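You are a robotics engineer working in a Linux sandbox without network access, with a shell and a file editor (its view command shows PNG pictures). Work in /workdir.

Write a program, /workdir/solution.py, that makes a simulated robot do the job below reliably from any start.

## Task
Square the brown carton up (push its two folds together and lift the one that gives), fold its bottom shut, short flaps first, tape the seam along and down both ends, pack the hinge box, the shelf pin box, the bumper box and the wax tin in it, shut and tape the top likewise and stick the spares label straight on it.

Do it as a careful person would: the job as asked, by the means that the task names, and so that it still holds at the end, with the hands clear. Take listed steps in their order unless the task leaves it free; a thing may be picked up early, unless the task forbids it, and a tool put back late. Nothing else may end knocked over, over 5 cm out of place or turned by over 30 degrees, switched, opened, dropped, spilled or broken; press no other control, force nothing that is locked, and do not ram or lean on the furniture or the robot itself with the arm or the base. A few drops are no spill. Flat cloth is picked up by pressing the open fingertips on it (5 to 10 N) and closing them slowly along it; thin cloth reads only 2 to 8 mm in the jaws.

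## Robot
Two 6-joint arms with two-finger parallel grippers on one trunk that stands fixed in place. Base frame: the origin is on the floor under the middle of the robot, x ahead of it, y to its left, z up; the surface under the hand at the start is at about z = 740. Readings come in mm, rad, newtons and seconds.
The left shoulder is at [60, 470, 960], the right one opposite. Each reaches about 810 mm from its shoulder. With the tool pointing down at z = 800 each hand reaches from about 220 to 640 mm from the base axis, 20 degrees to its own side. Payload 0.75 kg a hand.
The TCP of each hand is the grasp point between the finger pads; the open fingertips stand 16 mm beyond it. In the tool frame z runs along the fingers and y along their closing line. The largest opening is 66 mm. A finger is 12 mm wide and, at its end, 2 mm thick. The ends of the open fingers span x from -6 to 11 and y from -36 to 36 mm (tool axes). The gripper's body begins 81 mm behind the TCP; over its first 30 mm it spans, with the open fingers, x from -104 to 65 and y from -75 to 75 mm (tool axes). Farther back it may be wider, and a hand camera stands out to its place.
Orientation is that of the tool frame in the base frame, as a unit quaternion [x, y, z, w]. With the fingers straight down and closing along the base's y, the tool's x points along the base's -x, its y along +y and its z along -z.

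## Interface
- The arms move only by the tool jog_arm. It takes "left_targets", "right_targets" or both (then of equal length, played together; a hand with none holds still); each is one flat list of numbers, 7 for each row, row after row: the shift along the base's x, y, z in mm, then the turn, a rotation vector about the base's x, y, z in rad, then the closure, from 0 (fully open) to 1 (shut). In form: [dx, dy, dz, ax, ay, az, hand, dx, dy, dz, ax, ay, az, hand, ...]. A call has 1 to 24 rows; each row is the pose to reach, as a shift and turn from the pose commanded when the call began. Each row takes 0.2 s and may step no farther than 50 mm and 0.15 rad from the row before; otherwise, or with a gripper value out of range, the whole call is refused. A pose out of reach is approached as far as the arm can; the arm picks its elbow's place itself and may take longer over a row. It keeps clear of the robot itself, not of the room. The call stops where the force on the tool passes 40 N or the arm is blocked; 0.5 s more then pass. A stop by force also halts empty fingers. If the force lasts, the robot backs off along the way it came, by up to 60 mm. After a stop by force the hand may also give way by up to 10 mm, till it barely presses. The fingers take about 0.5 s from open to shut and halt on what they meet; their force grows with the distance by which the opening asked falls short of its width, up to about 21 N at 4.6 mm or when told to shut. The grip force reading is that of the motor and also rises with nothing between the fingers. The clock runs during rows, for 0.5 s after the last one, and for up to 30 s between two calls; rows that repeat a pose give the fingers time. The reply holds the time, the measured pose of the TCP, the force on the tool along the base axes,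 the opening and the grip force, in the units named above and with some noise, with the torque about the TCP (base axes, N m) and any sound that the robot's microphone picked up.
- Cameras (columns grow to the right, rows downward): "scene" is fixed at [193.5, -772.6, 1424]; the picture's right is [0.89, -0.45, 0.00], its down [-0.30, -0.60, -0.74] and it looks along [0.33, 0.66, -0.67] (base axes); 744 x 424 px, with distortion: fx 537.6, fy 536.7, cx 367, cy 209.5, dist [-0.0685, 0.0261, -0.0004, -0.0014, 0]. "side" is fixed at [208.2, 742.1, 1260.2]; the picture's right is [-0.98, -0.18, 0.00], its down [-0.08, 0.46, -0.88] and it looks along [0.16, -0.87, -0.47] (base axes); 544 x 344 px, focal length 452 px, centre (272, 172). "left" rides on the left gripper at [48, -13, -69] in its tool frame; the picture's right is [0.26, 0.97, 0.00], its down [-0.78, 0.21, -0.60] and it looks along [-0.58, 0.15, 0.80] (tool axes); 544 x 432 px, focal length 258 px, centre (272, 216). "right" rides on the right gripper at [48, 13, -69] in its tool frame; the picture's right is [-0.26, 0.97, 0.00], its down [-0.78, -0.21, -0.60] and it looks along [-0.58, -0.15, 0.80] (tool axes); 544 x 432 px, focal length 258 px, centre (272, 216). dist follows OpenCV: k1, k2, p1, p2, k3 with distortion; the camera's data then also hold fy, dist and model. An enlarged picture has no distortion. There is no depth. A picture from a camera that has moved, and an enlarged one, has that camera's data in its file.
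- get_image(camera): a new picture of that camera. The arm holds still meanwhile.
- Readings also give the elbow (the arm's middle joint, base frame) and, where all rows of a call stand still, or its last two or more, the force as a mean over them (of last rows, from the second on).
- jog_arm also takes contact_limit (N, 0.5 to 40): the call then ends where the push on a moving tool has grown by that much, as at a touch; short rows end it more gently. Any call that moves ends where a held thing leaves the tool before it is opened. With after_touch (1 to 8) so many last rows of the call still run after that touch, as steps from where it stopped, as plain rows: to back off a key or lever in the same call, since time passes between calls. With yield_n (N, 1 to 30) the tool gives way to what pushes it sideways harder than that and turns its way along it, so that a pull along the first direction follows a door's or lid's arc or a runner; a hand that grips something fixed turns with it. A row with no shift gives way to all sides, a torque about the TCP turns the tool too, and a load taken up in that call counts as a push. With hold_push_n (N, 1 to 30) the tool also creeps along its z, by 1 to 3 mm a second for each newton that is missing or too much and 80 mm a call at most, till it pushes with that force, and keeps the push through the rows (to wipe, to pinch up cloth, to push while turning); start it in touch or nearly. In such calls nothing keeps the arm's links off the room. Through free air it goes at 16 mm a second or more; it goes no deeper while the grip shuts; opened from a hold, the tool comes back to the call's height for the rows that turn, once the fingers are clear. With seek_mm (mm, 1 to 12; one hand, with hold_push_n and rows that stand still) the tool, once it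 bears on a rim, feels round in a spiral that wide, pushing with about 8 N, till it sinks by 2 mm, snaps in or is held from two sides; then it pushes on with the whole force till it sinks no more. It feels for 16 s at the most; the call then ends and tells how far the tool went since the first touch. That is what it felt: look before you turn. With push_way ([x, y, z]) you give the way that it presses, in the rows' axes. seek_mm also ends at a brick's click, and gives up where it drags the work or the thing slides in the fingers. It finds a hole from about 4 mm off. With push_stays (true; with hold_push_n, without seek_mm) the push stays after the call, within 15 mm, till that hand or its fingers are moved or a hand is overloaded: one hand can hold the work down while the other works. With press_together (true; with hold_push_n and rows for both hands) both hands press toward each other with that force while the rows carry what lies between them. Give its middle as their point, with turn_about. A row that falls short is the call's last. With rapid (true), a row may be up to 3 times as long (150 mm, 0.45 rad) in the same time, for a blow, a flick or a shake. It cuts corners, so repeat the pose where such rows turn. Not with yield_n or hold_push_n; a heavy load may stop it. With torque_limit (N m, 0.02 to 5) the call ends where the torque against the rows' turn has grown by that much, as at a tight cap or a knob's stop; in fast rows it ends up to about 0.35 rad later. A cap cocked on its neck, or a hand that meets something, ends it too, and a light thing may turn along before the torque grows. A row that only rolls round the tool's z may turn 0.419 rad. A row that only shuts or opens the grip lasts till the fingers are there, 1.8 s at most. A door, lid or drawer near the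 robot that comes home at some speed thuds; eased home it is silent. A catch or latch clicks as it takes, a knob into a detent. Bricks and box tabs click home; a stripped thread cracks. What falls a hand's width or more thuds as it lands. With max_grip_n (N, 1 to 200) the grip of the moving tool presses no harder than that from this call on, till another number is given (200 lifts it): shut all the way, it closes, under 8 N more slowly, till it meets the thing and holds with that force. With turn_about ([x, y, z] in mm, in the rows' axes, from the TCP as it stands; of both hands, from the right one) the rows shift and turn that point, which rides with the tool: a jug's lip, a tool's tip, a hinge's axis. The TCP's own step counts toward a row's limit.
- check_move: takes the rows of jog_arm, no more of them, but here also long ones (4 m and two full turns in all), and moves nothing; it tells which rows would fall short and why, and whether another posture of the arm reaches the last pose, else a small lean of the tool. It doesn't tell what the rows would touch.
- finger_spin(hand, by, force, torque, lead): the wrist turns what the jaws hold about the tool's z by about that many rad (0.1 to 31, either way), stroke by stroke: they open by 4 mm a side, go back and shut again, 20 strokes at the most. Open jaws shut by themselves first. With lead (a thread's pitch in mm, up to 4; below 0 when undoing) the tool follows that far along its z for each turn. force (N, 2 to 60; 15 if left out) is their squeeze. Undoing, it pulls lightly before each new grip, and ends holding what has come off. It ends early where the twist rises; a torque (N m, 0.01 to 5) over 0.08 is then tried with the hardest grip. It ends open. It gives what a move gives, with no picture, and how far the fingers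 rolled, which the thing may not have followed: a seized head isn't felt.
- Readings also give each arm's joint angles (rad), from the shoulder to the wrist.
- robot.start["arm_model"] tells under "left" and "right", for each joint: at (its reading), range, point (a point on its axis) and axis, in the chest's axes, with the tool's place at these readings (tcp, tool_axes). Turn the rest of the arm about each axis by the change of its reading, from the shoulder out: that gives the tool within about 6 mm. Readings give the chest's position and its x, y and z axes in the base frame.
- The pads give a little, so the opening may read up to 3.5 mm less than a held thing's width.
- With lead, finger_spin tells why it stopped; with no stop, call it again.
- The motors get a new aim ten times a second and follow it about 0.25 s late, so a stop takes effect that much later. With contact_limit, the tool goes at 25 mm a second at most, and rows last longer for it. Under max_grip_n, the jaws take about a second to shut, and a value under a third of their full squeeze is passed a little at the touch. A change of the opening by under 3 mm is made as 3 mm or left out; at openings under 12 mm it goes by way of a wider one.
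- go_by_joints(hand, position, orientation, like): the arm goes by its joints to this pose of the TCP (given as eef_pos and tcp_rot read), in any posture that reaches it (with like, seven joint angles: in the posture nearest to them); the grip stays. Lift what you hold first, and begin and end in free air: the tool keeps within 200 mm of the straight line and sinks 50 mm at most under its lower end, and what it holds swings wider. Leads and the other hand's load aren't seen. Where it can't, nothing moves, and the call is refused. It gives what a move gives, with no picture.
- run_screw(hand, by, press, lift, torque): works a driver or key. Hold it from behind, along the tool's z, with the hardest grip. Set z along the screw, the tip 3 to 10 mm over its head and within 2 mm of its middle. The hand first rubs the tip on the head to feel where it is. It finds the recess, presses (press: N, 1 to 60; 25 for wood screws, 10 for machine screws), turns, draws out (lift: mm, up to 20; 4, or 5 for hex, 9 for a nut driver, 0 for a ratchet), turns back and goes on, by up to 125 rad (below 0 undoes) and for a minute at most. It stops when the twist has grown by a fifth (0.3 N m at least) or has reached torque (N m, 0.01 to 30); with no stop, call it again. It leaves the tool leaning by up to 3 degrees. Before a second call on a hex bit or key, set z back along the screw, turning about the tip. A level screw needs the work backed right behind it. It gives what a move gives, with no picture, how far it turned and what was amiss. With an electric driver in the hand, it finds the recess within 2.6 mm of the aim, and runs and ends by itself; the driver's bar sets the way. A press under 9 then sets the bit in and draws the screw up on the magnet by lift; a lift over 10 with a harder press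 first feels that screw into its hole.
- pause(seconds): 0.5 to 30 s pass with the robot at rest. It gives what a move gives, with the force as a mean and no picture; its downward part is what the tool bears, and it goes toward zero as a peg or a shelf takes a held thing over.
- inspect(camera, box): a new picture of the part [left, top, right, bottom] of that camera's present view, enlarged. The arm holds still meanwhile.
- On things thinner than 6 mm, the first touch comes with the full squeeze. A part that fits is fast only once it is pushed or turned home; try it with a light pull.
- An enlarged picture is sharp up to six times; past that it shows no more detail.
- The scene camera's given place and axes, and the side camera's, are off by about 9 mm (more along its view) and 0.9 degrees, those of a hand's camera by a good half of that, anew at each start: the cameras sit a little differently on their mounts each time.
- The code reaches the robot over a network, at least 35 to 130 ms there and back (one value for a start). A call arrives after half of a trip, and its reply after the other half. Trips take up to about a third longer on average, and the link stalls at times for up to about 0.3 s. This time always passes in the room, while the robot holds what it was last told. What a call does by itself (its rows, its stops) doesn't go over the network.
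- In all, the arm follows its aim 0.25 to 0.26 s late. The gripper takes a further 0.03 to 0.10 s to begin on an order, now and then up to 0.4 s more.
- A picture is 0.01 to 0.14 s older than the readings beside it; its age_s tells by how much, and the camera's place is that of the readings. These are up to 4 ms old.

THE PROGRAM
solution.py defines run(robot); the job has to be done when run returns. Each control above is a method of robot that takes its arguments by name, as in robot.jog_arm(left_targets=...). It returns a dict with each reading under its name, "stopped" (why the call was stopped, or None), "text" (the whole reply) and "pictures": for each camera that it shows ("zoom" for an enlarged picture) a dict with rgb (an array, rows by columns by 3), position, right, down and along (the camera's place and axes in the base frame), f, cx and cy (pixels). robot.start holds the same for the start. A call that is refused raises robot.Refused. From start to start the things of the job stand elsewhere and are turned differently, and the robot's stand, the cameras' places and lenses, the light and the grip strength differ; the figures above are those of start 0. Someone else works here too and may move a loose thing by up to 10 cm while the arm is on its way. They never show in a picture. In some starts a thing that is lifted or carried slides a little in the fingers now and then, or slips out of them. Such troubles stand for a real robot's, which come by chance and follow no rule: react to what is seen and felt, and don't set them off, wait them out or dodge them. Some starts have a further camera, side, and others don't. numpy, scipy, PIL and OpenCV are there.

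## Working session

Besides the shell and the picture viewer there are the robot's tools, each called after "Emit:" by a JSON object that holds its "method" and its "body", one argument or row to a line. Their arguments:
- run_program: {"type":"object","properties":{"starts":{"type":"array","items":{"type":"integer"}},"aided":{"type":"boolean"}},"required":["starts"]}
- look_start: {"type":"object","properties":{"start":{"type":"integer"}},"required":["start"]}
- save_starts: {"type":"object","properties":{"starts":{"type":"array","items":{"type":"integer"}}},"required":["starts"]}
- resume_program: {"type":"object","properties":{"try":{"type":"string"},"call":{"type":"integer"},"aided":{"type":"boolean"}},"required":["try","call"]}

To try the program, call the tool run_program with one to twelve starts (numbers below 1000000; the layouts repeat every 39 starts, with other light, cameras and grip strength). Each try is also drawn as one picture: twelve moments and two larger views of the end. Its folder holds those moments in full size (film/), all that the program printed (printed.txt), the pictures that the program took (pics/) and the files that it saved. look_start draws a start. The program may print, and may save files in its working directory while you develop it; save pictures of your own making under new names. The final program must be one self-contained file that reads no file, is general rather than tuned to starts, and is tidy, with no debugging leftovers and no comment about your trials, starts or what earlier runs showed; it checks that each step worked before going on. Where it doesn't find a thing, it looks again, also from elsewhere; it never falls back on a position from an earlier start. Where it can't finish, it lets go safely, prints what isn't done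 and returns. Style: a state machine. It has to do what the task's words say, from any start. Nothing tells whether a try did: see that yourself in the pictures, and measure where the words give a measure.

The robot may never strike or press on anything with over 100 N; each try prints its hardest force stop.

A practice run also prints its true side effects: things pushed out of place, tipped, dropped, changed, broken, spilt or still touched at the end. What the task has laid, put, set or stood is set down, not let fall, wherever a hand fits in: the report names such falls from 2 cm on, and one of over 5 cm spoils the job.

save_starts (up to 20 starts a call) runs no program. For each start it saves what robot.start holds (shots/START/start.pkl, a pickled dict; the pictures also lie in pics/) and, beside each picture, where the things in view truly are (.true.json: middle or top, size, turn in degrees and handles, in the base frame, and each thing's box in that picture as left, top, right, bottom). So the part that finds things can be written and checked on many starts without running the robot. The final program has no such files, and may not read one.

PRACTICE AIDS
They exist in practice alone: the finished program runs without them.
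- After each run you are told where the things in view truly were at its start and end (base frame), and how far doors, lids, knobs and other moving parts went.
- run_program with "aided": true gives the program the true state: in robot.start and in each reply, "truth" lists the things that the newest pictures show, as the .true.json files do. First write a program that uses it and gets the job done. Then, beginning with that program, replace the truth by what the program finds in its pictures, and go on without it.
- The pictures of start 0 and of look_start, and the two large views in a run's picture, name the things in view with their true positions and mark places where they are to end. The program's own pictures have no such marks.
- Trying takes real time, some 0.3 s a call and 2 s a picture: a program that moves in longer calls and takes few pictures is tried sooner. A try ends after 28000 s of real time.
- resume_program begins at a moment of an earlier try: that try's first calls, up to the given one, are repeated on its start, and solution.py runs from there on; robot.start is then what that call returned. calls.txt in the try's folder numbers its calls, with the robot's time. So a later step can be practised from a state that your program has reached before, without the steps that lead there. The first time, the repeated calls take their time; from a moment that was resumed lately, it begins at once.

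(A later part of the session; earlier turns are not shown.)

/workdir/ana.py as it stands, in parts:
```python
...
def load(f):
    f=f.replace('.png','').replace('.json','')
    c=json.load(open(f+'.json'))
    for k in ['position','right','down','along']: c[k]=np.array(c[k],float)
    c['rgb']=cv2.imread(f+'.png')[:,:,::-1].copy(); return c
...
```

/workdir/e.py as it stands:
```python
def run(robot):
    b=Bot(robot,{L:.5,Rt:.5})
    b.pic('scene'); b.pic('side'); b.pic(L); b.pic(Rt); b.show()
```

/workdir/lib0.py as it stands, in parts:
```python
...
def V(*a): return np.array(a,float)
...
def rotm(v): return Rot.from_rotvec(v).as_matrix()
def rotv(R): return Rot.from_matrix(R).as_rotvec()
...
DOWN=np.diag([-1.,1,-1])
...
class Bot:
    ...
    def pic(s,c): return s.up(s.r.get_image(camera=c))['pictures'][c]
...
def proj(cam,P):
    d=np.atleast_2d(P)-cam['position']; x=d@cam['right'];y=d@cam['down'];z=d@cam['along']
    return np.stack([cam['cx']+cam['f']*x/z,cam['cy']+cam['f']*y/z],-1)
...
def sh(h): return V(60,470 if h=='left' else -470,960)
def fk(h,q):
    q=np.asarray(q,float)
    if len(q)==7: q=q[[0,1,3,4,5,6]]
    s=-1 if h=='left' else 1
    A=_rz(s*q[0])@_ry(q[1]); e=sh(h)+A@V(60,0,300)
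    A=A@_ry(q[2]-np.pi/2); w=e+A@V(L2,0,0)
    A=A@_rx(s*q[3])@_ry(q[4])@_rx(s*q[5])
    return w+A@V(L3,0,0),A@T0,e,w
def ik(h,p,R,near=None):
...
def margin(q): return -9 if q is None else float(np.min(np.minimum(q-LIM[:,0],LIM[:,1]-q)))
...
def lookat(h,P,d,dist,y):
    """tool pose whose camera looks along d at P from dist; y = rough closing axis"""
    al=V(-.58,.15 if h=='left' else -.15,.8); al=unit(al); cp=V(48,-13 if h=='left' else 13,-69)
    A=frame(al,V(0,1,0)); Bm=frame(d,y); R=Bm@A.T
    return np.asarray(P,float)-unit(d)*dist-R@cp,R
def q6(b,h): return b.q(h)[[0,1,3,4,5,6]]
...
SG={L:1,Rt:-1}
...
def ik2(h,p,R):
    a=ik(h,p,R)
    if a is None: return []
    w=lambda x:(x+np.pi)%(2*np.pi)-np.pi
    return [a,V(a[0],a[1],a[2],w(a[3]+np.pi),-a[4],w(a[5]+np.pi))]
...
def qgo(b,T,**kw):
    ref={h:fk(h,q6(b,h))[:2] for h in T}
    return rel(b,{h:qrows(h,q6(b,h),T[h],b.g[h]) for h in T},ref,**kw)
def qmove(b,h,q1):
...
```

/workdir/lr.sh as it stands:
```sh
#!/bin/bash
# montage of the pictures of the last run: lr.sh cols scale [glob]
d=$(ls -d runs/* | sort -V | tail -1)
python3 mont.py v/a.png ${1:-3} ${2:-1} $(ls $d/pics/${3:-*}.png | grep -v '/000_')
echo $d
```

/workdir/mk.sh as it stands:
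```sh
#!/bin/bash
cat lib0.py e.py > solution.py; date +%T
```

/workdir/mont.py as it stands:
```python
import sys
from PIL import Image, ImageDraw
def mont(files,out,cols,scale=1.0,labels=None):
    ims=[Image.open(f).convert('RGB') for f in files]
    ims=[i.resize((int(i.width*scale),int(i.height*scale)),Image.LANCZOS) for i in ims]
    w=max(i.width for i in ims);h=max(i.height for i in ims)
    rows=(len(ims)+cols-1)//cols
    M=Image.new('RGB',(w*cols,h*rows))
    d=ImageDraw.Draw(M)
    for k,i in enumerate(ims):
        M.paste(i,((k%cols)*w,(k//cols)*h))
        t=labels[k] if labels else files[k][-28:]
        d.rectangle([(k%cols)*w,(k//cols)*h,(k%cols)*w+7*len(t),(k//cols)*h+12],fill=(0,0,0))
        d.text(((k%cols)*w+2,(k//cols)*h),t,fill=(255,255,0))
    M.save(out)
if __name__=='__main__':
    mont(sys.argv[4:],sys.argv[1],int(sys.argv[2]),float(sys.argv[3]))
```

View /workdir/v/a.png

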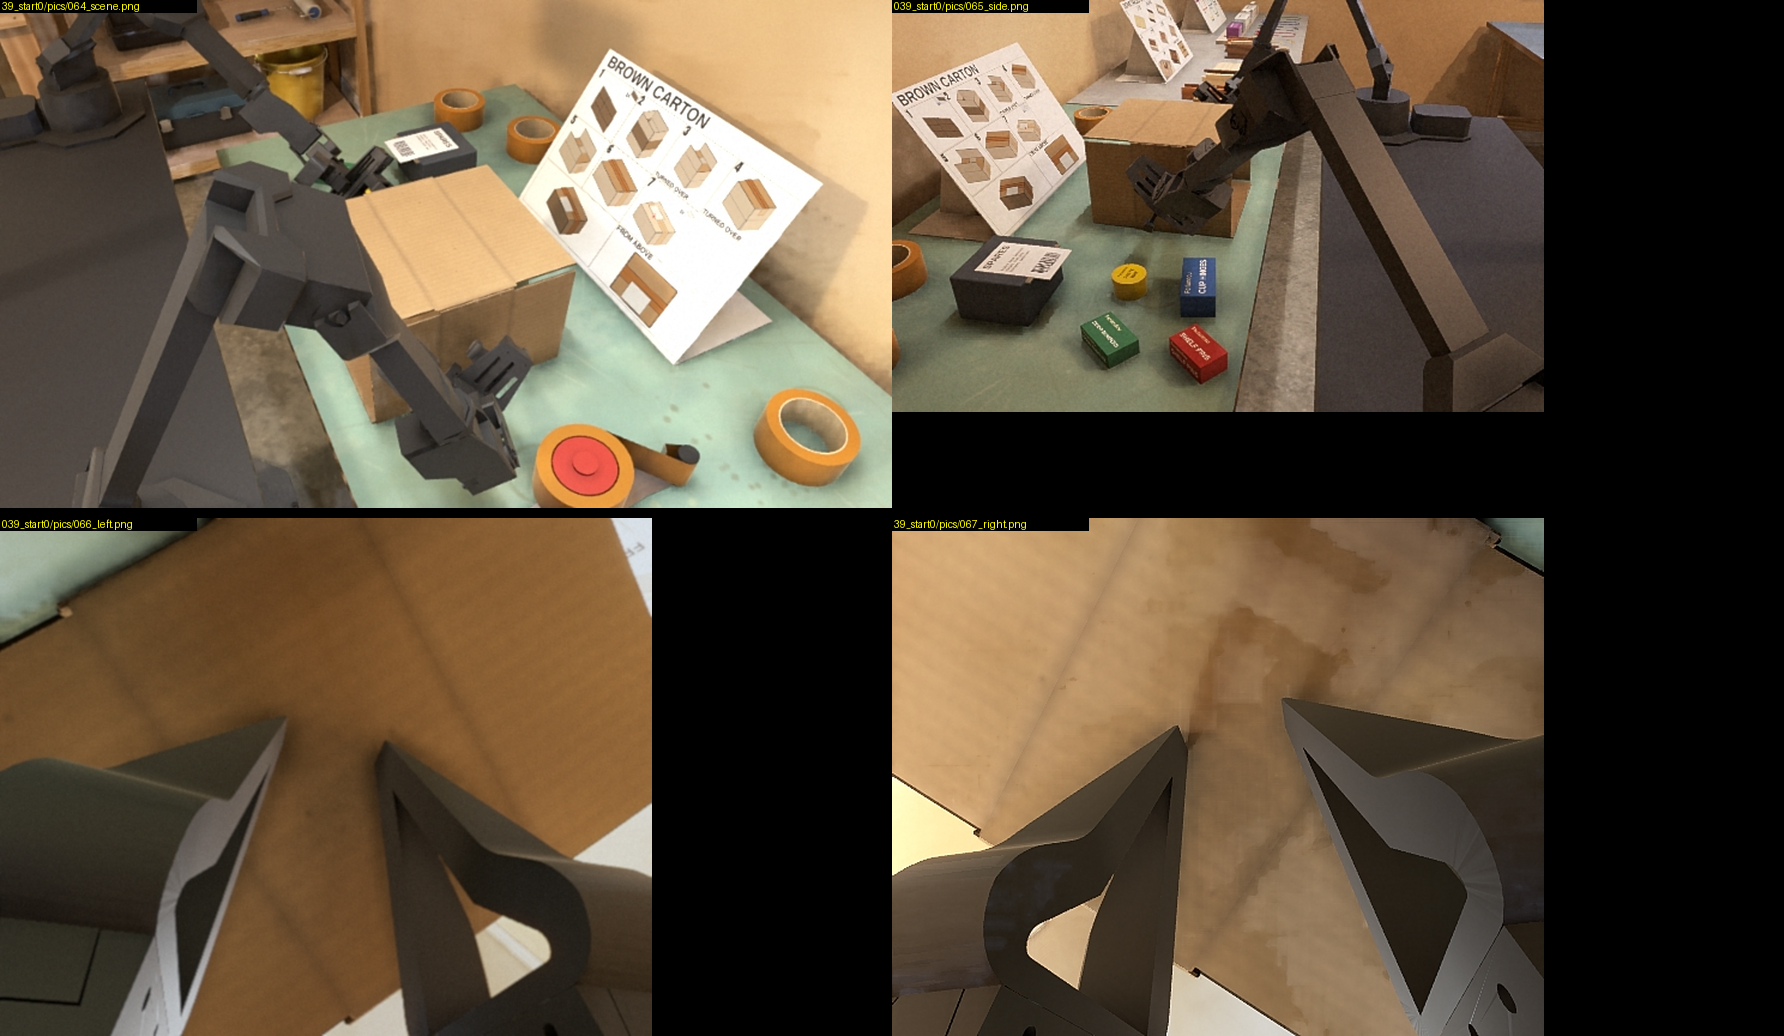

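```bash
cd /workdir && python3 -c "
import cv2,scipy;print(cv2.__version__,scipy.__version__,hasattr(cv2,'SIFT_create'))
import pickle;s=pickle.load(open('shots/0/start.pkl','rb'));print(s.keys());print(s['arm_model']['left']);print({k:v for k,v in s['pictures']['left'].items() if k!='rgb'})" && cat > gen.py <<'E'
from lib0 import *
def hull(h,q):
    p,R,e,w=fk(h,q)
    return np.array([p+R@V(*v) for v in ((0,0,16),(0,75,-85),(0,-75,-85),(62,0,-85),(-115,0,-110))]+[w,(w+e)/2])
def ok(h,q,zmin=850):
    P=hull(h,q)
    return margin(q)>.15 and P[:,2].min()>zmin and not any(x<230 and z<1030 for x,y,z in P) and not any(x>590 and z<1080 for x,y,z in P)
def poses(h,n,seed):
    rng=np.random.default_rng(seed); out=[]
    while len(out)<n:
        P=V(rng.uniform(400,560),rng.uniform(-200,120),745)
        az=rng.uniform(-np.pi,np.pi); el=rng.uniform(.5,1.5); d=V(np.cos(az)*np.cos(el),np.sin(az)*np.cos(el),-np.sin(el))
        p,R=lookat(h,P,d,rng.uniform(230,400),rng.normal(size=3))
        S=[q for q in ik2(h,p,R) if ok(h,q) and abs(q[4])>.3]
        if S: out.append(S[rng.integers(len(S))])
    return out
if __name__=='__main__':
    np.set_printoptions(precision=2)
    res={}
    for h in SG:
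        Q=poses(h,300,1); cur=ik(h,V(330,SG[h]*420,1050),DOWN); seq=[]
        while len(seq)<26:
            Q.sort(key=lambda q:-min([np.linalg.norm((q-s)*V(3,3,3,1,1,.5)) for s in seq+[cur]])+.35*np.linalg.norm((q-cur)*V(3,3,3,1,1,.5)))
            for q in Q:
                if all(ok(h,cur+(q-cur)*k/12,840) for k in range(1,12)): break
            seq.append(q); cur=q; Q=[x for x in Q if x is not q]
        res[h]=np.round(seq,2).tolist(); print(np.array(seq))
    open('e.py','w').write('SEQ=%r\n'%res+'''
def run(robot):
    b=Bot(robot); D=[]
    park={h:ik(h,V(330,SG[h]*420,1050),DOWN) for h in SG}
    qgo(b,park)
    for h in SG:
        for q in SEQ[h]:
            qmove(b,h,V(*q)); r=robot.pause(seconds=.5); c=b.pic(h); D.append((h,q6(b,h),b.p(h),b.R(h),c))
        up=q6(b,h)-V(0,.35,0,0,0,0); qmove(b,h,up); qmove(b,h,park[h])
    pickle.dump(D,open('cal.pkl','wb'))
''')
E
python3 gen.py; ./mk.sh
```

```text
4.12.0 1.16.1 True
dict_keys(['stopped', 'text', 'clock', 'left_eef_pos', 'left_tcp_rot', 'left_wrist_force', 'left_wrist_torque', 'left_opening', 'left_grasp_force', 'left_joint angles', 'left_elbow', 'right_eef_pos', 'right_tcp_rot', 'right_wrist_force', 'right_wrist_torque', 'right_opening', 'right_grasp_force', 'right_joint angles', 'right_elbow', 'chest position', 'chest axes', 'pictures', 'arm_model'])
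{'at': [1.04179, 0.15307, 0.0, 1.32331, 0.00122, 1.68651, 1.0376], 'range': [[-3.05433, 3.05433], [-1.81514, 1.22173], [0.0, 0.0], [0.03491, 3.10669], [-3.05433, 3.05433], [-1.8326, 2.19911], [-3.05433, 3.05433]], 'point': [[60.0, 470.0, -48.0], [60.0, 470.0, 0.0], [60.0, 470.0, 0.0], [112.8, 379.7, 287.4], [213.2, 207.8, 306.3], [263.5, 121.9, 315.7], [262.3, 123.7, 211.0]], 'axis': [[0.0, 0.0, -1.0], [0.8633, 0.5046, 0.0], [0.0, 0.0, 0.0], [0.8633, 0.5046, 0.0], [-0.5024, 0.8595, -0.0944], [0.8634, 0.5045, -0.0013], [0.0118, -0.0176, 0.9998]], 'slides': [False, False, False, False, False, False, False], 'tcp': [261.2, 125.4, 116.0], 'tool_axes': [[-0.9999, 0.0035, 0.0111], [0.0037, 0.9998, 0.0176], [-0.011, 0.0176, -0.9998]]}
{'position': array([ 214.9,  111.1, 1145.1]), 'right': array([-0.2523,  0.9674,  0.0187]), 'down': array([0.7834, 0.1929, 0.5908]), 'along': array([ 0.568 ,  0.1637, -0.8066]), 'f': 257.8, 'cx': 272.0, 'cy': 216.0, 'age_s': 0.017}
[[ 1.08  1.03  0.39  2.64 -1.27  1.27]
 [ 0.8   0.11  2.27 -2.02  0.53 -0.15]
 [ 0.69  0.94  0.69 -2.44 -1.68 -2.17]
 [ 1.2   0.72  1.05 -0.4   1.83  0.43]
 [ 0.53  0.42  1.94  2.09  0.56  1.13]
 [ 0.22  0.76  1.1   1.04  1.82  0.87]
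 [ 0.74  1.01  0.4   0.29  1.45  2.17]
 [ 1.11  0.4   1.28  2.33 -1.33  1.18]
 [ 0.98  0.07  2.04  2.72 -0.94 -2.87]
 [ 0.51  0.18  1.77 -0.05  0.48 -2.5 ]
 [ 0.81  0.31  1.4  -2.7  -0.77 -1.41]
 [ 0.14  0.48  1.62 -2.5  -1.26  2.01]
 [ 0.09 -0.    2.31 -2.03 -1.2   2.67]
 [ 0.69  0.17  2.18  0.21 -0.37  2.76]
 [ 0.07 -0.08  2.39  1.16  1.31 -0.21]
 [ 0.07  0.35  1.87  1.21  1.37  0.02]
 [ 0.61  0.33  1.49  0.56  1.38  0.73]
 [ 0.69  0.67  0.97  0.04  0.74 -2.79]
 [ 0.95  1.01  0.33 -0.23  1.46 -2.51]
 [ 0.97  0.85  0.6  -0.21  2.04 -0.32]
 [ 1.12  0.63  1.55 -1.19  0.89 -2.1 ]
 [ 0.99  0.11  1.82 -0.7   1.09 -0.71]
 [ 0.64 -0.14  2.22 -0.07  0.81 -0.62]
 [ 0.32  0.33  1.97 -1.77 -0.51 -0.56]
 [ 0.86  0.28  1.95 -2.66 -0.61  2.73]
 [ 0.57  0.59  1.14 -2.74 -1.38  2.82]]
[[ 1.    0.89  0.55  2.78 -1.64 -0.22]
 [-0.1   0.07  2.35 -1.41 -1.05 -2.39]
 [ 0.93  0.73  1.   -2.75 -1.21 -2.2 ]
 [ 1.02 -0.04  1.99  2.09 -0.9   1.64]
 [ 0.31  0.53  1.25  0.5   1.6  -0.61]
 [ 1.01  1.06  0.35 -0.69  2.04 -1.58]
 [ 1.24  0.63  1.35 -0.64  1.13  2.42]
 [ 0.91 -0.14  2.   -0.56  1.27 -0.92]
 [ 0.66  0.38  1.77 -2.6  -0.82  2.5 ]
 [ 0.64 -0.06  2.02 -2.83 -1.03 -2.81]
 [ 1.    0.54  1.85 -2.47  0.48 -1.45]
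 [ 0.9   0.46  1.38 -0.74  1.08 -2.03]
 [ 0.69  0.35  2.04 -0.57 -0.43 -2.73]
 [ 0.23  0.66  1.48 -1.81 -1.27 -1.64]
 [ 0.43  0.72  1.12 -2.75 -1.67  2.76]
 [ 0.64  1.03  0.42 -2.62 -1.5  -0.76]
 [ 0.61  0.77  1.08 -2.58 -0.76 -0.19]
 [ 0.59  0.21  1.44 -2.81 -1.07 -0.87]
 [ 0.89  0.44  2.11 -0.2  -0.85  2.59]
 [ 0.31 -0.09  2.04  0.89  0.62  2.24]
 [ 0.32  0.07  2.55  2.17  0.83 -0.28]
 [ 0.76  0.35  1.96  2.68  0.53  0.08]
 [ 0.99  0.76  1.3   2.08 -0.67  2.35]
 [ 1.11  0.5   1.58  2.6  -1.27 -2.47]
 [ 1.05  0.26  1.38  2.57 -1.12  0.95]
 [ 1.2   0.63  1.17  2.67 -0.79 -0.74]]
07:02:50
```

Emit:
{"method": "run_program", "body": {
  "starts": [0],
  "aided": true
}}

```text
start 0: the program ran to its end; ended at 402 s after 252 calls; force stops 6, the hardest at 40 N; side effects: none; picture: runs/040_start0/film.png
truly, at the start (base frame, mm): brown carton middle [460.0, -98.0, 742.0], turned -90.0 degrees; hinge box middle [367.0, 90.0, 760.0], turned -70.0 degrees; brown carton inside top [415.0, -98.0, 828.0], turned -90.0 degrees; shelf pin box middle [328.0, 222.0, 755.0], turned 138.0 degrees; bumper box middle [453.0, 215.0, 752.0], turned 140.0 degrees; wax tin middle [465.0, 92.0, 757.0], turned -99.0 degrees; spares label middle [605.0, 142.0, 815.0], turned -90.0 degrees; brown carton back bottom flap middle [366.0, -268.0, 752.0], turned to 0.0 degrees (shut 90.0, open 0.0); brown carton front bottom flap middle [366.0, -98.0, 742.0], turned to 0.0 degrees (shut 90.0, open 0.0); brown carton back wall middle [460.0, -268.0, 752.0], turned to 178.0 degrees (shut 90.0, open 0.0); brown carton left bottom flap middle [370.0, -63.0, 749.0], turned to 0.0 degrees (shut 90.0, open 0.0); brown carton right bottom flap middle [370.0, -303.0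, 745.0], turned to -0.0 degrees (shut 90.0, open 0.0); brown carton left wall middle [460.0, -63.0, 749.0], turned to 2.0 degrees (shut 90.0, open 0.0); brown carton right wall middle [460.0, -303.0, 745.0], turned to 2.0 degrees (shut 90.0, open 0.0); brown carton back top flap middle [554.0, -268.0, 752.0], turned to 0.0 degrees (shut 90.0, open 0.0); brown carton front top flap middle [554.0, -98.0, 742.0], turned to 0.0 degrees (shut 90.0, open 0.0)
truly, at the end (base frame, mm): brown carton middle [460.0, -98.0, 742.0], turned -90.0 degrees; hinge box middle [367.0, 90.0, 760.0], turned -70.0 degrees; brown carton inside top [415.0, -98.0, 828.0], turned -90.0 degrees; shelf pin box middle [328.0, 222.0, 755.0], turned 138.0 degrees; bumper box middle [453.0, 215.0, 752.0], turned 140.0 degrees; wax tin middle [465.0, 92.0, 757.0], turned -99.0 degrees; spares label middle [605.0, 142.0, 815.0], turned -90.0 degrees; brown carton right bottom flap middle [370.0, -303.0, 745.0], turned to -0.0 degrees (shut 90.0, open 0.0); brown carton back bottom flap middle [366.0, -268.0, 752.0], turned to 0.0 degrees (shut 90.0, open 0.0); red tape gun middle [474.0, -529.0, 769.0], turned 10.0 degrees; brown carton right wall middle [460.0, -303.0, 745.0], turned to 2.0 degrees (shut 90.0, open 0.0); brown carton back wall middle [460.0, -268.0, 752.0], turned to 178.0 degrees (shut 90.0, open 0.0); brown carton right top flap middle [550.0, -303.0, 745.0], turned to -0.0 degrees (shut 90.0, open 0.0); brown carton back top flap middle [554.0, -268.0, 752.0], turned to 0.0 degrees (shut 90.0, open 0.0); packing tape roll middle [460.0, -693.0, 764.0], turned 90.0 degrees
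truly, parts that move: brown carton back bottom flap turns from 90 (shut) to 0 (open) degrees: 0 at the start, 0 to 0 on the way, 0 at the end; brown carton front bottom flap turns from 90 (shut) to 0 (open) degrees: 0 at the start, 0 to 0 on the way, 0 at the end; brown carton back wall turns from 90 (shut) to 0 (open) degrees: 178 at the start, 178 to 178 on the way, 178 at the end; brown carton left bottom flap turns from 90 (shut) to 0 (open) degrees: 0 at the start, 0 to 0 on the way, 0 at the end; brown carton right bottom flap turns from 90 (shut) to 0 (open) degrees: -0 at the start, -0 to -0 on the way, -0 at the end; brown carton left wall turns from 90 (shut) to 0 (open) degrees: 2 at the start, 2 to 2 on the way, 2 at the end; brown carton right wall turns from 90 (shut) to 0 (open) degrees: 2 at the start, 2 to 2 on the way, 2 at the end; brown carton back top flap turns from 90 (shut) to 0 (open) degrees: 0 at the start, 0 to 0 on the way, 0 at the end
STOP stopped in row 6 (right hand): the arm was blocked; the commanded pose is now the measured
qmove failed [ 1.2  1.2  0.1 -0.6  1.9  2. ] [ 1.2  0.6  1.4 -0.6  1.1  2.4]
qmove failed [ 0.6  1.2  0.1 -2.6 -1.7 -0.7] [ 0.6  1.   0.4 -2.6 -1.5 -0.8]
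STOP stopped in row 2 (right hand): the force on the tool passed its limit at 40 N (the reading
qmove failed [ 0.6  1.2  0.1 -2.6 -1.5 -0.3] [ 0.6  0.8  1.1 -2.6 -0.8 -0.2]
STOP stopped in row 6 (right hand): the arm was blocked; the commanded pose is now the measured
qmove failed [ 0.6  0.9  0.1 -2.8 -1.8 -0.7] [ 0.6  0.2  1.4 -2.8 -1.1 -0.9]
STOP stopped in row 6 (right hand): the force on the tool passed its limit at 40 N (the reading
STOP stopped in row 4 (right hand): the force on the tool passed its limit at 40 N (the reading
qmove failed [ 0.8  1.2  0.1 -1.4 -1.3  2.5] [ 0.9  0.4  2.1 -0.2 -0.8  2.6]
qmove failed [ 0.5  1.   0.1 -0.2  1.2  2.6] [ 0.3 -0.1  2.   0.9  0.6  2.2]
qmove failed [ 0.5  0.9  0.1 -0.2  1.2  2.6] [ 0.3  0.1  2.5  2.2  0.8 -0.3]
qmove failed [ 0.5  0.9  0.1 -0.2  1.4  2.6] [0.8 0.3 2.  2.7 0.5 0.1]
qmove failed [0.7 1.2 0.1 1.  0.7 2.2] [ 1.   0.8  1.3  2.1 -0.7  2.4]
STOP stopped in row 8 (right hand): the force on the tool passed its limit at 40 N (the reading
STOP stopped in row 7 (right hand): the force on the tool passed its limit at 40 N (the reading
qmove failed [0.7 1.2 0.1 1.  0.8 0.1] [ 1.1  0.5  1.6  2.6 -1.3 -2.5]
STOP stopped in row 5 (right hand): the force on the tool passed its limit at 40 N (the reading
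```

```bash
cd /workdir && ./lr.sh 9 0.36; ls runs/040_start0
```

```text
runs/040_start0
cal.pkl
calls.txt
film
film.png
pics
printed.txt
solution.py
```

View /workdir/v/a.png

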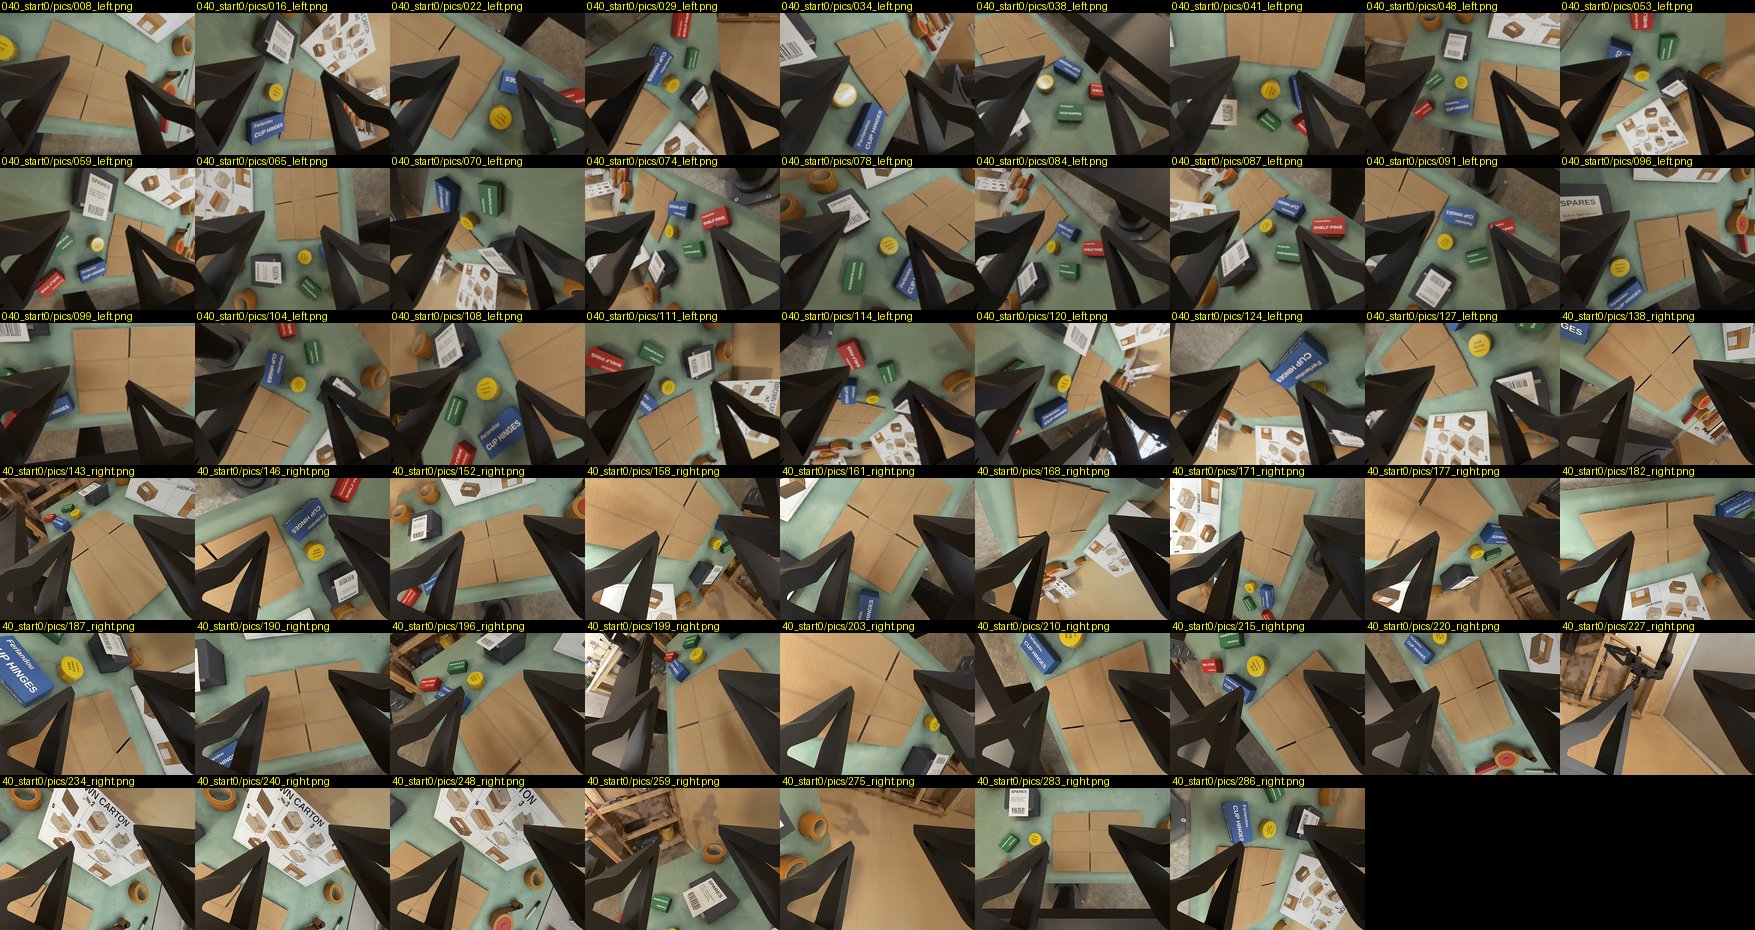

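```bash
cd /workdir && cat > sfm.py <<'E'
from lib0 import *
import sys
from scipy.optimize import least_squares
from scipy.sparse import lil_matrix
D=pickle.load(open('runs/040_start0/cal.pkl','rb'))
# finger masks from darkness statistics
M={}
for h in SG:
    g=np.stack([cv2.cvtColor(d[4]['rgb'],cv2.COLOR_RGB2GRAY) for d in D if d[0]==h]); m=(np.median(g,0)<45).astype(np.uint8)
    M[h]=cv2.dilate(cv2.morphologyEx(m,cv2.MORPH_OPEN,np.ones((3,3))),np.ones((13,13)))==0
cv2.imwrite('v/m.png',np.hstack([M[L],M[Rt]])*255)
sift=cv2.SIFT_create(contrastThreshold=.015)
def Rc(c): return np.stack([c['right'],c['down'],c['along']],1)
F=[]
for h,q,p,R,c in D:
    g=cv2.cvtColor(c['rgb'],cv2.COLOR_RGB2GRAY); U=[];E=[]
    k,e=sift.detectAndCompute(g,M[h].astype(np.uint8)); U.append(np.array([x.pt for x in k])); E.append(e)
    s=1.3; X,Y=np.meshgrid(np.arange(220,800,1/s),np.arange(350,-560,-1/s))
    P=np.stack([X.ravel(),Y.ravel(),np.full(X.size,755.)],1); u=(proj(c,P)-.5).astype(np.float32); d=P-c['position']; z=d@c['along']
    u[(z<50)|(np.linalg.norm(d,axis=1)>550)]=-99
    mx,my=u[:,0].reshape(X.shape),u[:,1].reshape(X.shape)
    o=cv2.remap(g,mx,my,cv2.INTER_CUBIC); m=cv2.erode(cv2.remap(M[h].astype(np.uint8),mx,my,cv2.INTER_NEAREST),np.ones((9,9)))
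    k,e=sift.detectAndCompute(o,m)
    if k:
        pt=np.array([x.pt for x in k])-.25; U.append(proj(c,np.column_stack([220+pt[:,0]/s,350-pt[:,1]/s,np.full(len(pt),755.)]))); E.append(e)
    U[0]=U[0]+.25
    U=np.vstack(U); E=np.vstack(E); E=np.sqrt(E/E.sum(1,keepdims=True))
    F.append((U,E.astype(np.float32)))
print([len(f[0]) for f in F])
def rays(c,u): return np.column_stack([(u[:,0]-c['cx'])/c['f'],(u[:,1]-c['cy'])/c['f'],np.ones(len(u))])
pairs=[]
for i in range(len(D)):
    for j in range(i):
        S=F[i][1]@F[j][1].T; a=S.argmax(1); top=np.partition(S,-2,1)[:,-2:]; d1,d2=np.sqrt(np.maximum(2-2*top[:,1],0)),np.sqrt(np.maximum(2-2*top[:,0],0))
        k=np.nonzero((d1<.8*d2)&(S.argmax(0)[a]==np.arange(len(a))))[0]; a=a[k]
        if len(k)<12: continue
        ci,cj=D[i][4],D[j][4]; ri,rj=rays(ci,F[i][0][k]),rays(cj,F[j][0][a])
        Em,inl=cv2.findEssentialMat(ri[:,:2].copy(),rj[:,:2].copy(),np.eye(3),cv2.RANSAC,.999,1.2/258)
        if inl is None or inl.sum()<14: continue
        inl=inl.ravel()>0; pairs.append((i,j,k[inl],a[inl]))
print(len(pairs),sum(len(p[2]) for p in pairs))
pickle.dump((F,pairs),open('v/sfm.pkl','wb'))
n=np.zeros(len(D),int)
for i,j,k,a in pairs: n[i]+=len(k); n[j]+=len(k)
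print(n)
E
time python3 sfm.py
```

```text
[813, 1616, 823, 1155, 1115, 781, 791, 1340, 1221, 1574, 1167, 1101, 1468, 1141, 1266, 1537, 1464, 1211, 837, 1078, 1412, 1311, 1214, 1333, 1615, 1294, 1466, 1162, 1883, 1855, 1024, 847, 1325, 1915, 1274, 1592, 1532, 779, 2391, 1639, 891, 1761, 1741, 2173, 480, 1484, 1496, 1590, 1444, 400, 1785, 1868]
614 23775
[ 241 2402  306 1140 1149  600  253 1074 1286 1423  905  901 1412 1465 1017 1632 1597 1176  564 1189 1686 1220 1442  704 1449 1376  637  384 1358  751  352  527  273 1036  645 1085  886  279  922
  616  307 1138  793 1289   14  744  756  501  428    0  855 1365][ WARN:0@0.454] global loadsave.cpp:1063 imwrite_ Unsupported depth image for selected encoder is fallbacked to CV_8U.

real	1m23.403s
user	2m30.063s
sys	0m2.310s
```

```bash
cd /workdir && cat > ba.py <<'E'
from lib0 import *
import scipy.sparse as sp
from scipy.sparse.csgraph import connected_components
D=pickle.load(open('runs/040_start0/cal.pkl','rb')); F,pairs=pickle.load(open('v/sfm.pkl','rb')); N=len(D)
def Rc(c): return np.stack([c['right'],c['down'],c['along']],1)
def rays(c,u): return np.column_stack([(u[:,0]-c['cx'])/c['f'],(u[:,1]-c['cy'])/c['f'],np.ones(len(u))])
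C0=np.array([d[4]['position'] for d in D]); R0=np.array([Rot.from_matrix(Rc(d[4])).as_matrix() for d in D])
I=np.concatenate([[i]*len(k) for i,j,k,a in pairs]);J=np.concatenate([[j]*len(k) for i,j,k,a in pairs])
K=np.concatenate([p[2] for p in pairs]);A=np.concatenate([p[3] for p in pairs])
RY_=[rays(d[4],f[0]) for d,f in zip(D,F)]; off=np.cumsum([0]+[len(r) for r in RY_]); RA=np.vstack(RY_); RA/=np.linalg.norm(RA,axis=1)[:,None]
gi,gj=off[I]+K,off[J]+A
C,R=C0.copy(),R0.copy()
def epi(Ci,Ri,Cj,Rj):
    a=np.einsum('nij,nj->ni',Ri,RA[gi]); b=np.einsum('nij,nj->ni',Rj,RA[gj]); t=Cj-Ci
    return np.einsum('ni,ni->n',np.cross(a,b),t)/np.sqrt((np.cross(t,a)**2).sum(1)+(np.cross(t,b)**2).sum(1)+1e-6)*258
for s in [20]*3+[10]*3+[5]*3+[2]*4+[1]*4:
    r=epi(C[I],R[I],C[J],R[J]); cols=[]
    for side_ in (0,1):
        for k in range(6):
            d=np.zeros(6); d[k]=1e-4; dR=rotm(d[3:]/100)
            cols.append(((epi(C[I]+d[:3],dR@R[I],C[J],R[J]) if side_==0 else epi(C[I],R[I],C[J]+d[:3],dR@R[J]))-r)/1e-4)
    Jm=sp.csr_matrix((np.array(cols).T.ravel(),(np.repeat(np.arange(len(r)),12),np.column_stack([I[:,None]*6+np.arange(6),J[:,None]*6+np.arange(6)]).ravel())),shape=(len(r),6*N))
    w=1/(1+(r/s)**2)**2/s**2; x0=np.column_stack([C-C0,Rot.from_matrix(R@R0.transpose(0,2,1)).as_rotvec()*100]).ravel(); pw=np.tile([1/15**2]*3+[1/5**2]*3,N)*3
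    dx=-np.linalg.solve((Jm.T@sp.diags(w)@Jm).toarray()+np.diag(pw),Jm.T@(w*r)+pw*x0).reshape(N,6)
    C+=dx[:,:3]; R=Rot.from_rotvec(dx[:,3:]/100).as_matrix()@R
print('med',np.median(np.abs(r)),(np.abs(r)<1).mean())
ok=np.abs(r)<1.2
n,lab=connected_components(sp.coo_matrix((np.ones(ok.sum()),(gi[ok],gj[ok])),shape=(len(RA),)*2),directed=False)
cnt=np.bincount(lab); g=np.nonzero(cnt[lab]>=3)[0]; _,pt=np.unique(lab[g],return_inverse=True); cam=np.searchsorted(off,g,'right')-1; uv=RA[g,:2]/RA[g,2:]
d=np.einsum('nij,nj->ni',R[cam],RA[g]); Pm=np.eye(3)-d[:,:,None]*d[:,None,:]; M=pt.max()+1
H=np.zeros((M,3,3)); bb=np.zeros((M,3)); np.add.at(H,pt,Pm); np.add.at(bb,pt,np.einsum('nij,nj->ni',Pm,C[cam])); X=np.linalg.solve(H+1e-6*np.eye(3),bb[...,None])[...,0]
def skew(v): Z=np.zeros(len(v)); return np.stack([np.stack([Z,-v[:,2],v[:,1]],1),np.stack([v[:,2],Z,-v[:,0]],1),np.stack([-v[:,1],v[:,0],Z],1)],1)
for s in [3,3,2,2,1,1,1,.7,.7,.7,.7,.7]:
    d=X[pt]-C[cam]; x=np.einsum('nji,nj->ni',R[cam],d); z=np.maximum(x[:,2],20); r=(x[:,:2]/z[:,None]-uv)*258
    Jx=np.zeros((len(g),2,3)); Jx[:,0,0]=Jx[:,1,1]=258/z; Jx[:,:,2]=-258*x[:,:2]/z[:,None]**2; Jp=Jx@R[cam].transpose(0,2,1); Jc=np.concatenate([-Jp,Jp@skew(d)/100],2)
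    w=1/(1+(r**2).sum(1)/s**2)**2/.3**2*(x[:,2]>20); rows=np.arange(2*len(g)).reshape(-1,2,1)
    A_=sp.csr_matrix((Jc.ravel(),(np.broadcast_to(rows,Jc.shape).ravel(),np.broadcast_to(cam[:,None,None]*6+np.arange(6),Jc.shape).ravel())),shape=(2*len(g),6*N))
    B_=sp.csr_matrix((Jp.ravel(),(np.broadcast_to(rows,Jp.shape).ravel(),np.broadcast_to(pt[:,None,None]*3+np.arange(3),Jp.shape).ravel())),shape=(2*len(g),3*M))
    W=sp.diags(np.repeat(w,2)); H=np.zeros((M,3,3)); np.add.at(H,pt,w[:,None,None]*Jp.transpose(0,2,1)@Jp); Hi=sp.bsr_matrix((np.linalg.inv(H+1e-3*np.eye(3)),np.arange(M),np.arange(M+1))).tocsr()
    x0=np.column_stack([C-C0,Rot.from_matrix(R@R0.transpose(0,2,1)).as_rotvec()*100]).ravel(); pw=np.tile([1/15**2]*3+[1/5**2]*3,N)
    E=A_.T@W@B_; gc=A_.T@W@r.ravel()+pw*x0; gp=B_.T@W@r.ravel(); S=(A_.T@W@A_-E@Hi@E.T).toarray()+np.diag(pw)
    dx=-np.linalg.solve(S,gc-E@(Hi@gp)); X-=(Hi@(gp+E.T@dx)).reshape(-1,3); dx=dx.reshape(N,6); C+=dx[:,:3]; R=Rot.from_rotvec(dx[:,3:]/100).as_matrix()@R
e=np.linalg.norm(r,axis=1); print('pts',M,'obs',len(g),'med',np.median(e),(e<1).mean())
nn=np.bincount(cam[e<1],minlength=N)
np.set_printoptions(precision=1)
for i in range(N): print(i,D[i][0][0],nn[i],C[i]-C0[i],np.degrees(rotv(R[i]@R0[i].T)))
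pickle.dump((C,R,nn,X,pt,cam,uv,e),open('v/ba.pkl','wb'))
E
time python3 ba.py
```

```text
med 0.11875480513376328 0.9440588853838066
pts 2281 obs 13398 med 0.20632693534868263 0.8911031497238394
0 l 60 [3.5 0.6 7.8] [-2.  -2.4  1.2]
1 l 534 [ 7.5 -1.9  6.1] [-0.9 -1.3 -0.9]
2 l 84 [  7.2 -14.8  -2.7] [ 3.5 -0.4  1.9]
3 l 241 [-2.9 -6.4  5.3] [ 2.1 -3.2  1.4]
4 l 222 [ 5.5 -9.2 -0.7] [-0.8  2.2 -3.1]
5 l 149 [  9.6 -10.   -3.3] [ 4.9  3.4 -2.5]
6 l 81 [ 7.5 -7.9 -3.9] [3.1 1.3 2.1]
7 l 274 [ 8.2 -7.  14. ] [-2.4 -2.8 -1. ]
8 l 311 [ 4.4 -6.8  2.6] [-0.6 -2.1 -0.3]
9 l 371 [10.  -0.9 -0.9] [ 1.3  1.3 -0. ]
10 l 249 [10.9 -9.4  5.6] [0.5 0.1 0.9]
11 l 231 [ 5.3  1.5 -1.8] [4.6 0.6 0.4]
12 l 372 [ 4.2 -1.   1.1] [ 4.1  2.5 -1. ]
13 l 393 [ 4.8 -8.9  1.9] [-0.2  2.3 -2.7]
14 l 286 [ 1.6 -0.4  6.7] [ 2.7  4.3 -3.4]
15 l 453 [ 2.8 -4.1  2.7] [ 2.7  4.3 -3.5]
16 l 471 [ 4.  -6.2  1.8] [ 4.4  1.9 -0.3]
17 l 302 [ 9.8 -2.7 -2.2] [1.5 1.1 0.9]
18 l 135 [6.9 3.2 3.2] [ 1.1 -0.3  2.8]
19 l 330 [-3.5 -4.1  7.4] [ 3.2 -2.1  2.8]
20 l 433 [ 3.3 -9.2 11.8] [-1.  -1.7 -0.3]
21 l 360 [4.2 1.7 8.6] [ 0.9 -2.2  1.1]
22 l 394 [2.1 4.2 5. ] [3.  0.5 0.5]
23 l 183 [10.3  0.9 -5.9] [ 1.8  1.1 -0. ]
24 l 329 [ 1.3 -2.7  1.7] [ 1.2 -0.8  0.2]
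25 l 321 [ 4.9 -5.4 -0.8] [ 3.  -0.9  1.7]
26 r 133 [-6.8  4.4 -2.8] [-2.7 -0.9 -1.4]
27 r 93 [-11.6   8.8  -3.7] [-0.7  1.9  4.1]
28 r 341 [-8.  -4.8 -7.1] [-3.4 -1.1  0.8]
29 r 197 [-2.6  8.   6.5] [-1.2 -1.3  0.4]
30 r 87 [ 4.  -3.9 -9.2] [-2.8 -1.7 -0.4]
31 r 131 [ 1.2 10.2  2. ] [ 0.3 -3.1  0.4]
32 r 75 [-7.3  6.2 -1. ] [-0.  -3.  -0.5]
33 r 270 [7.3 5.9 5.8] [ 0.4 -2.7  1.7]
34 r 138 [-3.7 -6.6 -4.7] [-2.3  0.1  1.8]
35 r 236 [-5.5 -8.6 -3.5] [-3.3 -0.2  1.1]
36 r 228 [-18.2  10.4  -8. ] [-1.4  1.1  3. ]
37 r 80 [-1.6 14.8  3. ] [ 0.2 -1.7  2. ]
38 r 240 [-14.3  12.    0. ] [-0.2  0.   3.5]
39 r 161 [-12.8   5.8  -7.3] [-2.2  1.8  3.9]
40 r 85 [-1.5 -5.9 -4.5] [-3.5  0.2  1.1]
41 r 254 [-6.9  4.2 -8.9] [-4.   0.6 -0.1]
42 r 196 [-6.   5.2 -8.5] [-3.6  0.9 -0.1]
43 r 271 [-3.7  3.2 -7. ] [-3.4  1.1 -1.4]
44 r 1 [-0.6 -0.1 -2.3] [-2.2  0.9  0.5]
45 r 156 [-0.5  8.4 -1.8] [-1.1 -0.9 -1.3]
46 r 158 [-0.5  8.4 -1.9] [-1.2 -1.  -1.3]
47 r 144 [-0.1  8.  -2.1] [-1.3 -1.1 -1.5]
48 r 124 [-5.8  7.3 -5.2] [-1.6 -0.4 -1.1]
49 r 0 [0. 0. 0.] [0. 0. 0.]
50 r 239 [-3.1  6.4  3.9] [-1.6 -0.9 -0.7]
51 r 332 [-9.7  1.7 -5.7] [-2.4 -1.4 -0.3]
real	0m1.893s
user	0m1.906s
sys	0m0.112s
```

```bash
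cd /workdir && cat > fit.py <<'E'
from lib0 import *
from scipy.optimize import least_squares
from lib0 import _rx,_ry,_rz
D=pickle.load(open('runs/040_start0/cal.pkl','rb')); C,R,nn,X,*_=pickle.load(open('v/ba.pkl','rb'))
def Rc(c): return Rot.from_matrix(np.stack([c['right'],c['down'],c['along']],1)).as_matrix()
use=[i for i in range(len(D)) if nn[i]>70]
def tau(h,q):
    def U(q):
        p,Rm,e,w=fk(h,q); return 9.81e-3*(.8*(e[2]+960)/2+.9*(e[2]+w[2])/2+.3*w[2]+.75*(p+Rm@V(-15,0,-110))[2])
    return np.array([(U(q+d*1e-5)-U(q))/1e-5 for d in np.eye(6)])
TAU=[tau(d[0],d[1]) for d in D]
def model(i,x,mode):
    h,q,p,Rt_,c=D[i]; a=x[7:].reshape(2,-1)[int(h==Rt)]; t=TAU[i]
    dq=a[:6]/100
    if 'f' in mode: dq=dq+a[12:18]/100*t/V(1,5,3,.6,.8,.1)
    if 'b' in mode: dq=dq+a[18:24]/100*np.tanh(t/V(1,.3,.2,.05,.05,.02))
    if 's' in mode: dq=dq+a[24:30]/100*q
    if 'h' in mode: dq=dq+a[36:42]/100*np.sin(q)+a[42:48]/100*np.cos(q)
    p0,R0=fk(h,q)[:2]; p1,R1=fk(h,q+dq)[:2]
    if 'B' in mode: Rb=rotm(a[33:36]/100); p1=sh(h)+Rb@(p1-sh(h))+a[30:33]; R1=Rb@R1
    p1=p+p1-p0; R1=R1@R0.T@Rt_
    cp=Rt_.T@(c['position']-p)+a[6:9]; cR=rotm(a[9:12]/100)@Rt_.T@Rc(c)
    return p1+R1@cp,R1@cR,p1,R1
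def res(x,mode):
    G=rotm(x[3:6]/100); o=V(450,0,750); r=[]
    for i in use:
        c,Rm,*_=model(i,x,mode); r+=[*(c-(o+x[:3]+(1+x[6]/100)*G@(C[i]-o))),*(rotv(Rm@(G@R[i]).T)*200)]
    return np.concatenate([r,x/10])
for mode in ('','f','fb','fs','fB','fh','fbsBh'):
    s=least_squares(res,np.zeros(7+2*48),args=(mode,),max_nfev=8); r=s.fun[:6*len(use)].reshape(-1,6)
    print(repr(mode),'rms mm',np.sqrt((r[:,:3]**2).mean()).round(2),'deg',np.degrees(np.sqrt((r[:,3:]**2).mean())/200).round(2),'G',s.x[:7])
    for a in s.x[7:].reshape(2,-1): print('   ',*[a[k:k+6] for k in range(0,48,6) if np.abs(a[k:k+6]).max()>0])
E
time python3 fit.py
```

```text
'' rms mm 0.74 deg 0.15 G [-2.1  4.3  4.3 -0.3 -1.5  1.4 -0.5]
    [ 1.3  0.4 -0.6 -5.5  2.6  8.3] [ 5.2 -2.5 -4.1 -0.4  0.5  2.3] [-0. -0. -0. -0. -0.  0.] [-0. -0.  0.  0.  0.  0.] [-0. -0.  0. -0. -0. -0.] [-0.  0. -0. -0. -0. -0.] [ 0.  0. -0.  0. -0. -0.] [ 0.  0. -0. -0. -0.  0.]
    [ 3.   0.7 -0.6 -5.7 -2.5  1.2] [ 2.2 -3.9 -2.3  0.5 -1.   0.9]
'f' rms mm 0.7 deg 0.13 G [-2.2  4.5  3.5 -0.2 -1.4  1.4 -0.5]
    [ 1.2  0.2  0.5 -5.3  2.7  8.1] [ 5.2 -2.6 -3.8 -0.4  0.7  2.2] [-0.  -0.1  0.8 -0.7 -0.8 -0.1] [ 0.  0.  0.  0. -0. -0.] [-0.  0. -0. -0. -0.  0.] [-0. -0. -0. -0. -0. -0.] [ 0. -0.  0. -0. -0.  0.] [ 0. -0.  0. -0.  0.  0.]
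    [ 3.   1.1 -0.5 -5.6 -2.5  1. ] [ 2.1 -3.8 -2.2  0.5 -1.   1. ] [ 0.   0.1  0.1 -0.2  0.3  0. ]
'fb' rms mm 0.7 deg 0.13 G [-2.2  4.5  3.4 -0.2 -1.4  1.4 -0.5]
    [ 1.2  0.1  0.3 -5.3  2.7  8. ] [ 5.1 -2.7 -3.8 -0.4  0.7  2.1] [-0.  -0.1  0.8 -0.9 -0.3  0.2] [ 0.  -0.1 -0.3  0.1 -0.2 -0.2] [ 0.  0. -0. -0. -0.  0.] [-0. -0.  0. -0.  0. -0.] [0. 0. 0. 0. 0. 0.] [-0.  0. -0.  0.  0.  0.]
    [ 3.   0.6 -0.2 -5.6 -2.5  1. ] [ 2.1 -3.8 -2.2  0.5 -1.   1.1] [-0.   0.1  0.1  0.   0.2 -0. ] [-0.  -0.6  0.2 -0.1  0.   0. ]
'fs' rms mm 0.56 deg 0.14 G [-1.7  4.3  2.9 -0.1 -1.4  1.3 -0.2]
    [ 1.3 -0.2  0.3 -5.4  2.7  6.1] [ 5.4 -3.7 -4.5 -0.5  0.6  0.3] [ 0.  -0.7  1.1 -0.7 -1.  -0.2] [-0. -0. -0.  0. -0.  0.] [-0.2 -0.5  0.2 -0.   0.1  0. ] [-0.  0. -0. -0.  0. -0.] [-0. -0.  0. -0. -0.  0.] [-0. -0.  0.  0.  0. -0.]
    [ 2.5  0.4 -1.7 -5.6 -2.5  0.9] [ 2.1 -3.8 -1.7  0.6 -1.1  1.1] [-0.  -0.1 -0.4 -0.1  0.5  0. ] [-0.  0. -0. -0.  0.  0.] [ 0.4  0.4  0.5 -0.  -0.1  0. ]
'fB' rms mm 0.37 deg 0.06 G [-1.7  1.2  1.4 -0.6 -0.7  1.  -0.8]
    [ 0.6 -0.6 -0.8 -5.7  2.6  6.5] [ 4.5 -3.2 -3.8 -0.5  0.6  0.9] [-0.   0.1  0.   0.2  0.   0.1] [-0. -0.  0. -0.  0.  0.] [ 0. -0.  0. -0.  0.  0.] [ 1.7 -2.5 -0.8  0.4  2.3 -0.6] [ 0. -0.  0. -0.  0. -0.] [ 0.  0.  0. -0. -0.  0.]
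    [ 1.1  0.6 -0.1 -5.4 -2.5  0.1] [ 1.7 -3.7 -2.5  0.6 -1.   1.8] [ 0.  -0.1  0.1 -0.3  0.   0. ] [-0. -0.  0.  0.  0.  0.] [ 0. -0. -0. -0.  0. -0.] [ 0.   1.3 -0.6 -0.3  0.1  1.1]
'fh' rms mm 0.52 deg 0.13 G [-1.6  4.2  2.8 -0.1 -1.4  1.3 -0.2]
    [ 1.1 -1.4  0.8 -5.4  2.7  5.7] [ 5.3 -4.  -4.6 -0.4  0.7 -0.1] [-0.  -1.   0.8 -0.6 -0.9 -0.1] [ 0. -0. -0. -0.  0. -0.] [ 0.  0. -0.  0. -0.  0.] [ 0. -0. -0.  0. -0. -0.] [-0.2 -0.8 -0.8 -0.1  0.1  0.1] [ 0.2  0.9 -0.3  0.  -0.2 -0.1]
    [ 2.3  0.4 -1.1 -5.6 -2.5  0.6] [ 2.  -3.7 -1.6  0.6 -1.1  1.4] [ 0.  -0.1 -0.5 -0.1  0.5 -0.1] [ 0.  0. -0. -0.  0. -0.] [ 0.  0. -0. -0. -0.  0.] [ 0. -0.  0. -0. -0. -0.] [ 0.7  0.4  0.1 -0.1 -0.2  0.1] [ 0.1 -0.1 -0.6  0.  -0.   0.2]
'fbsBh' rms mm 0.29 deg 0.06 G [-1.7  1.2  1.3 -0.6 -0.7  0.9 -0.7]
    [ 0.7 -0.2  0.1 -5.7  2.6  5.2] [ 4.4 -3.9 -4.3 -0.5  0.5 -0.4] [-0.  -0.1  0.   0.4  0.5  0.3] [-0.   0.2 -0.1 -0.  -0.2 -0.2] [ 0.4 -2.2 -0.7  0.   0.1 -0. ] [ 1.6 -2.4 -0.8  0.5  2.4 -0.7] [-0.8  2.1 -0.3 -0.1 -0.1  0.1] [ 0.  -0.5 -0.9  0.  -0.1 -0.1]
    [ 1.2  0.2 -0.  -5.5 -2.5  0.1] [ 1.7 -3.7 -2.3  0.6 -1.   1.8] [ 0.  -0.3  0.4 -0.3 -0.1 -0. ] [ 0.  -0.2  0.   0.1  0.1  0. ] [-0.5  0.5  0.3  0.  -0.1  0. ] [ 0.   1.2 -0.5 -0.2  0.1  1.2] [ 0.6 -0.9  0.  -0.1  0.1 -0. ] [-0.2  0.   0.5  0.  -0.1  0. ]
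real	0m47.027s
user	0m52.262s
sys	0m0.056s
```

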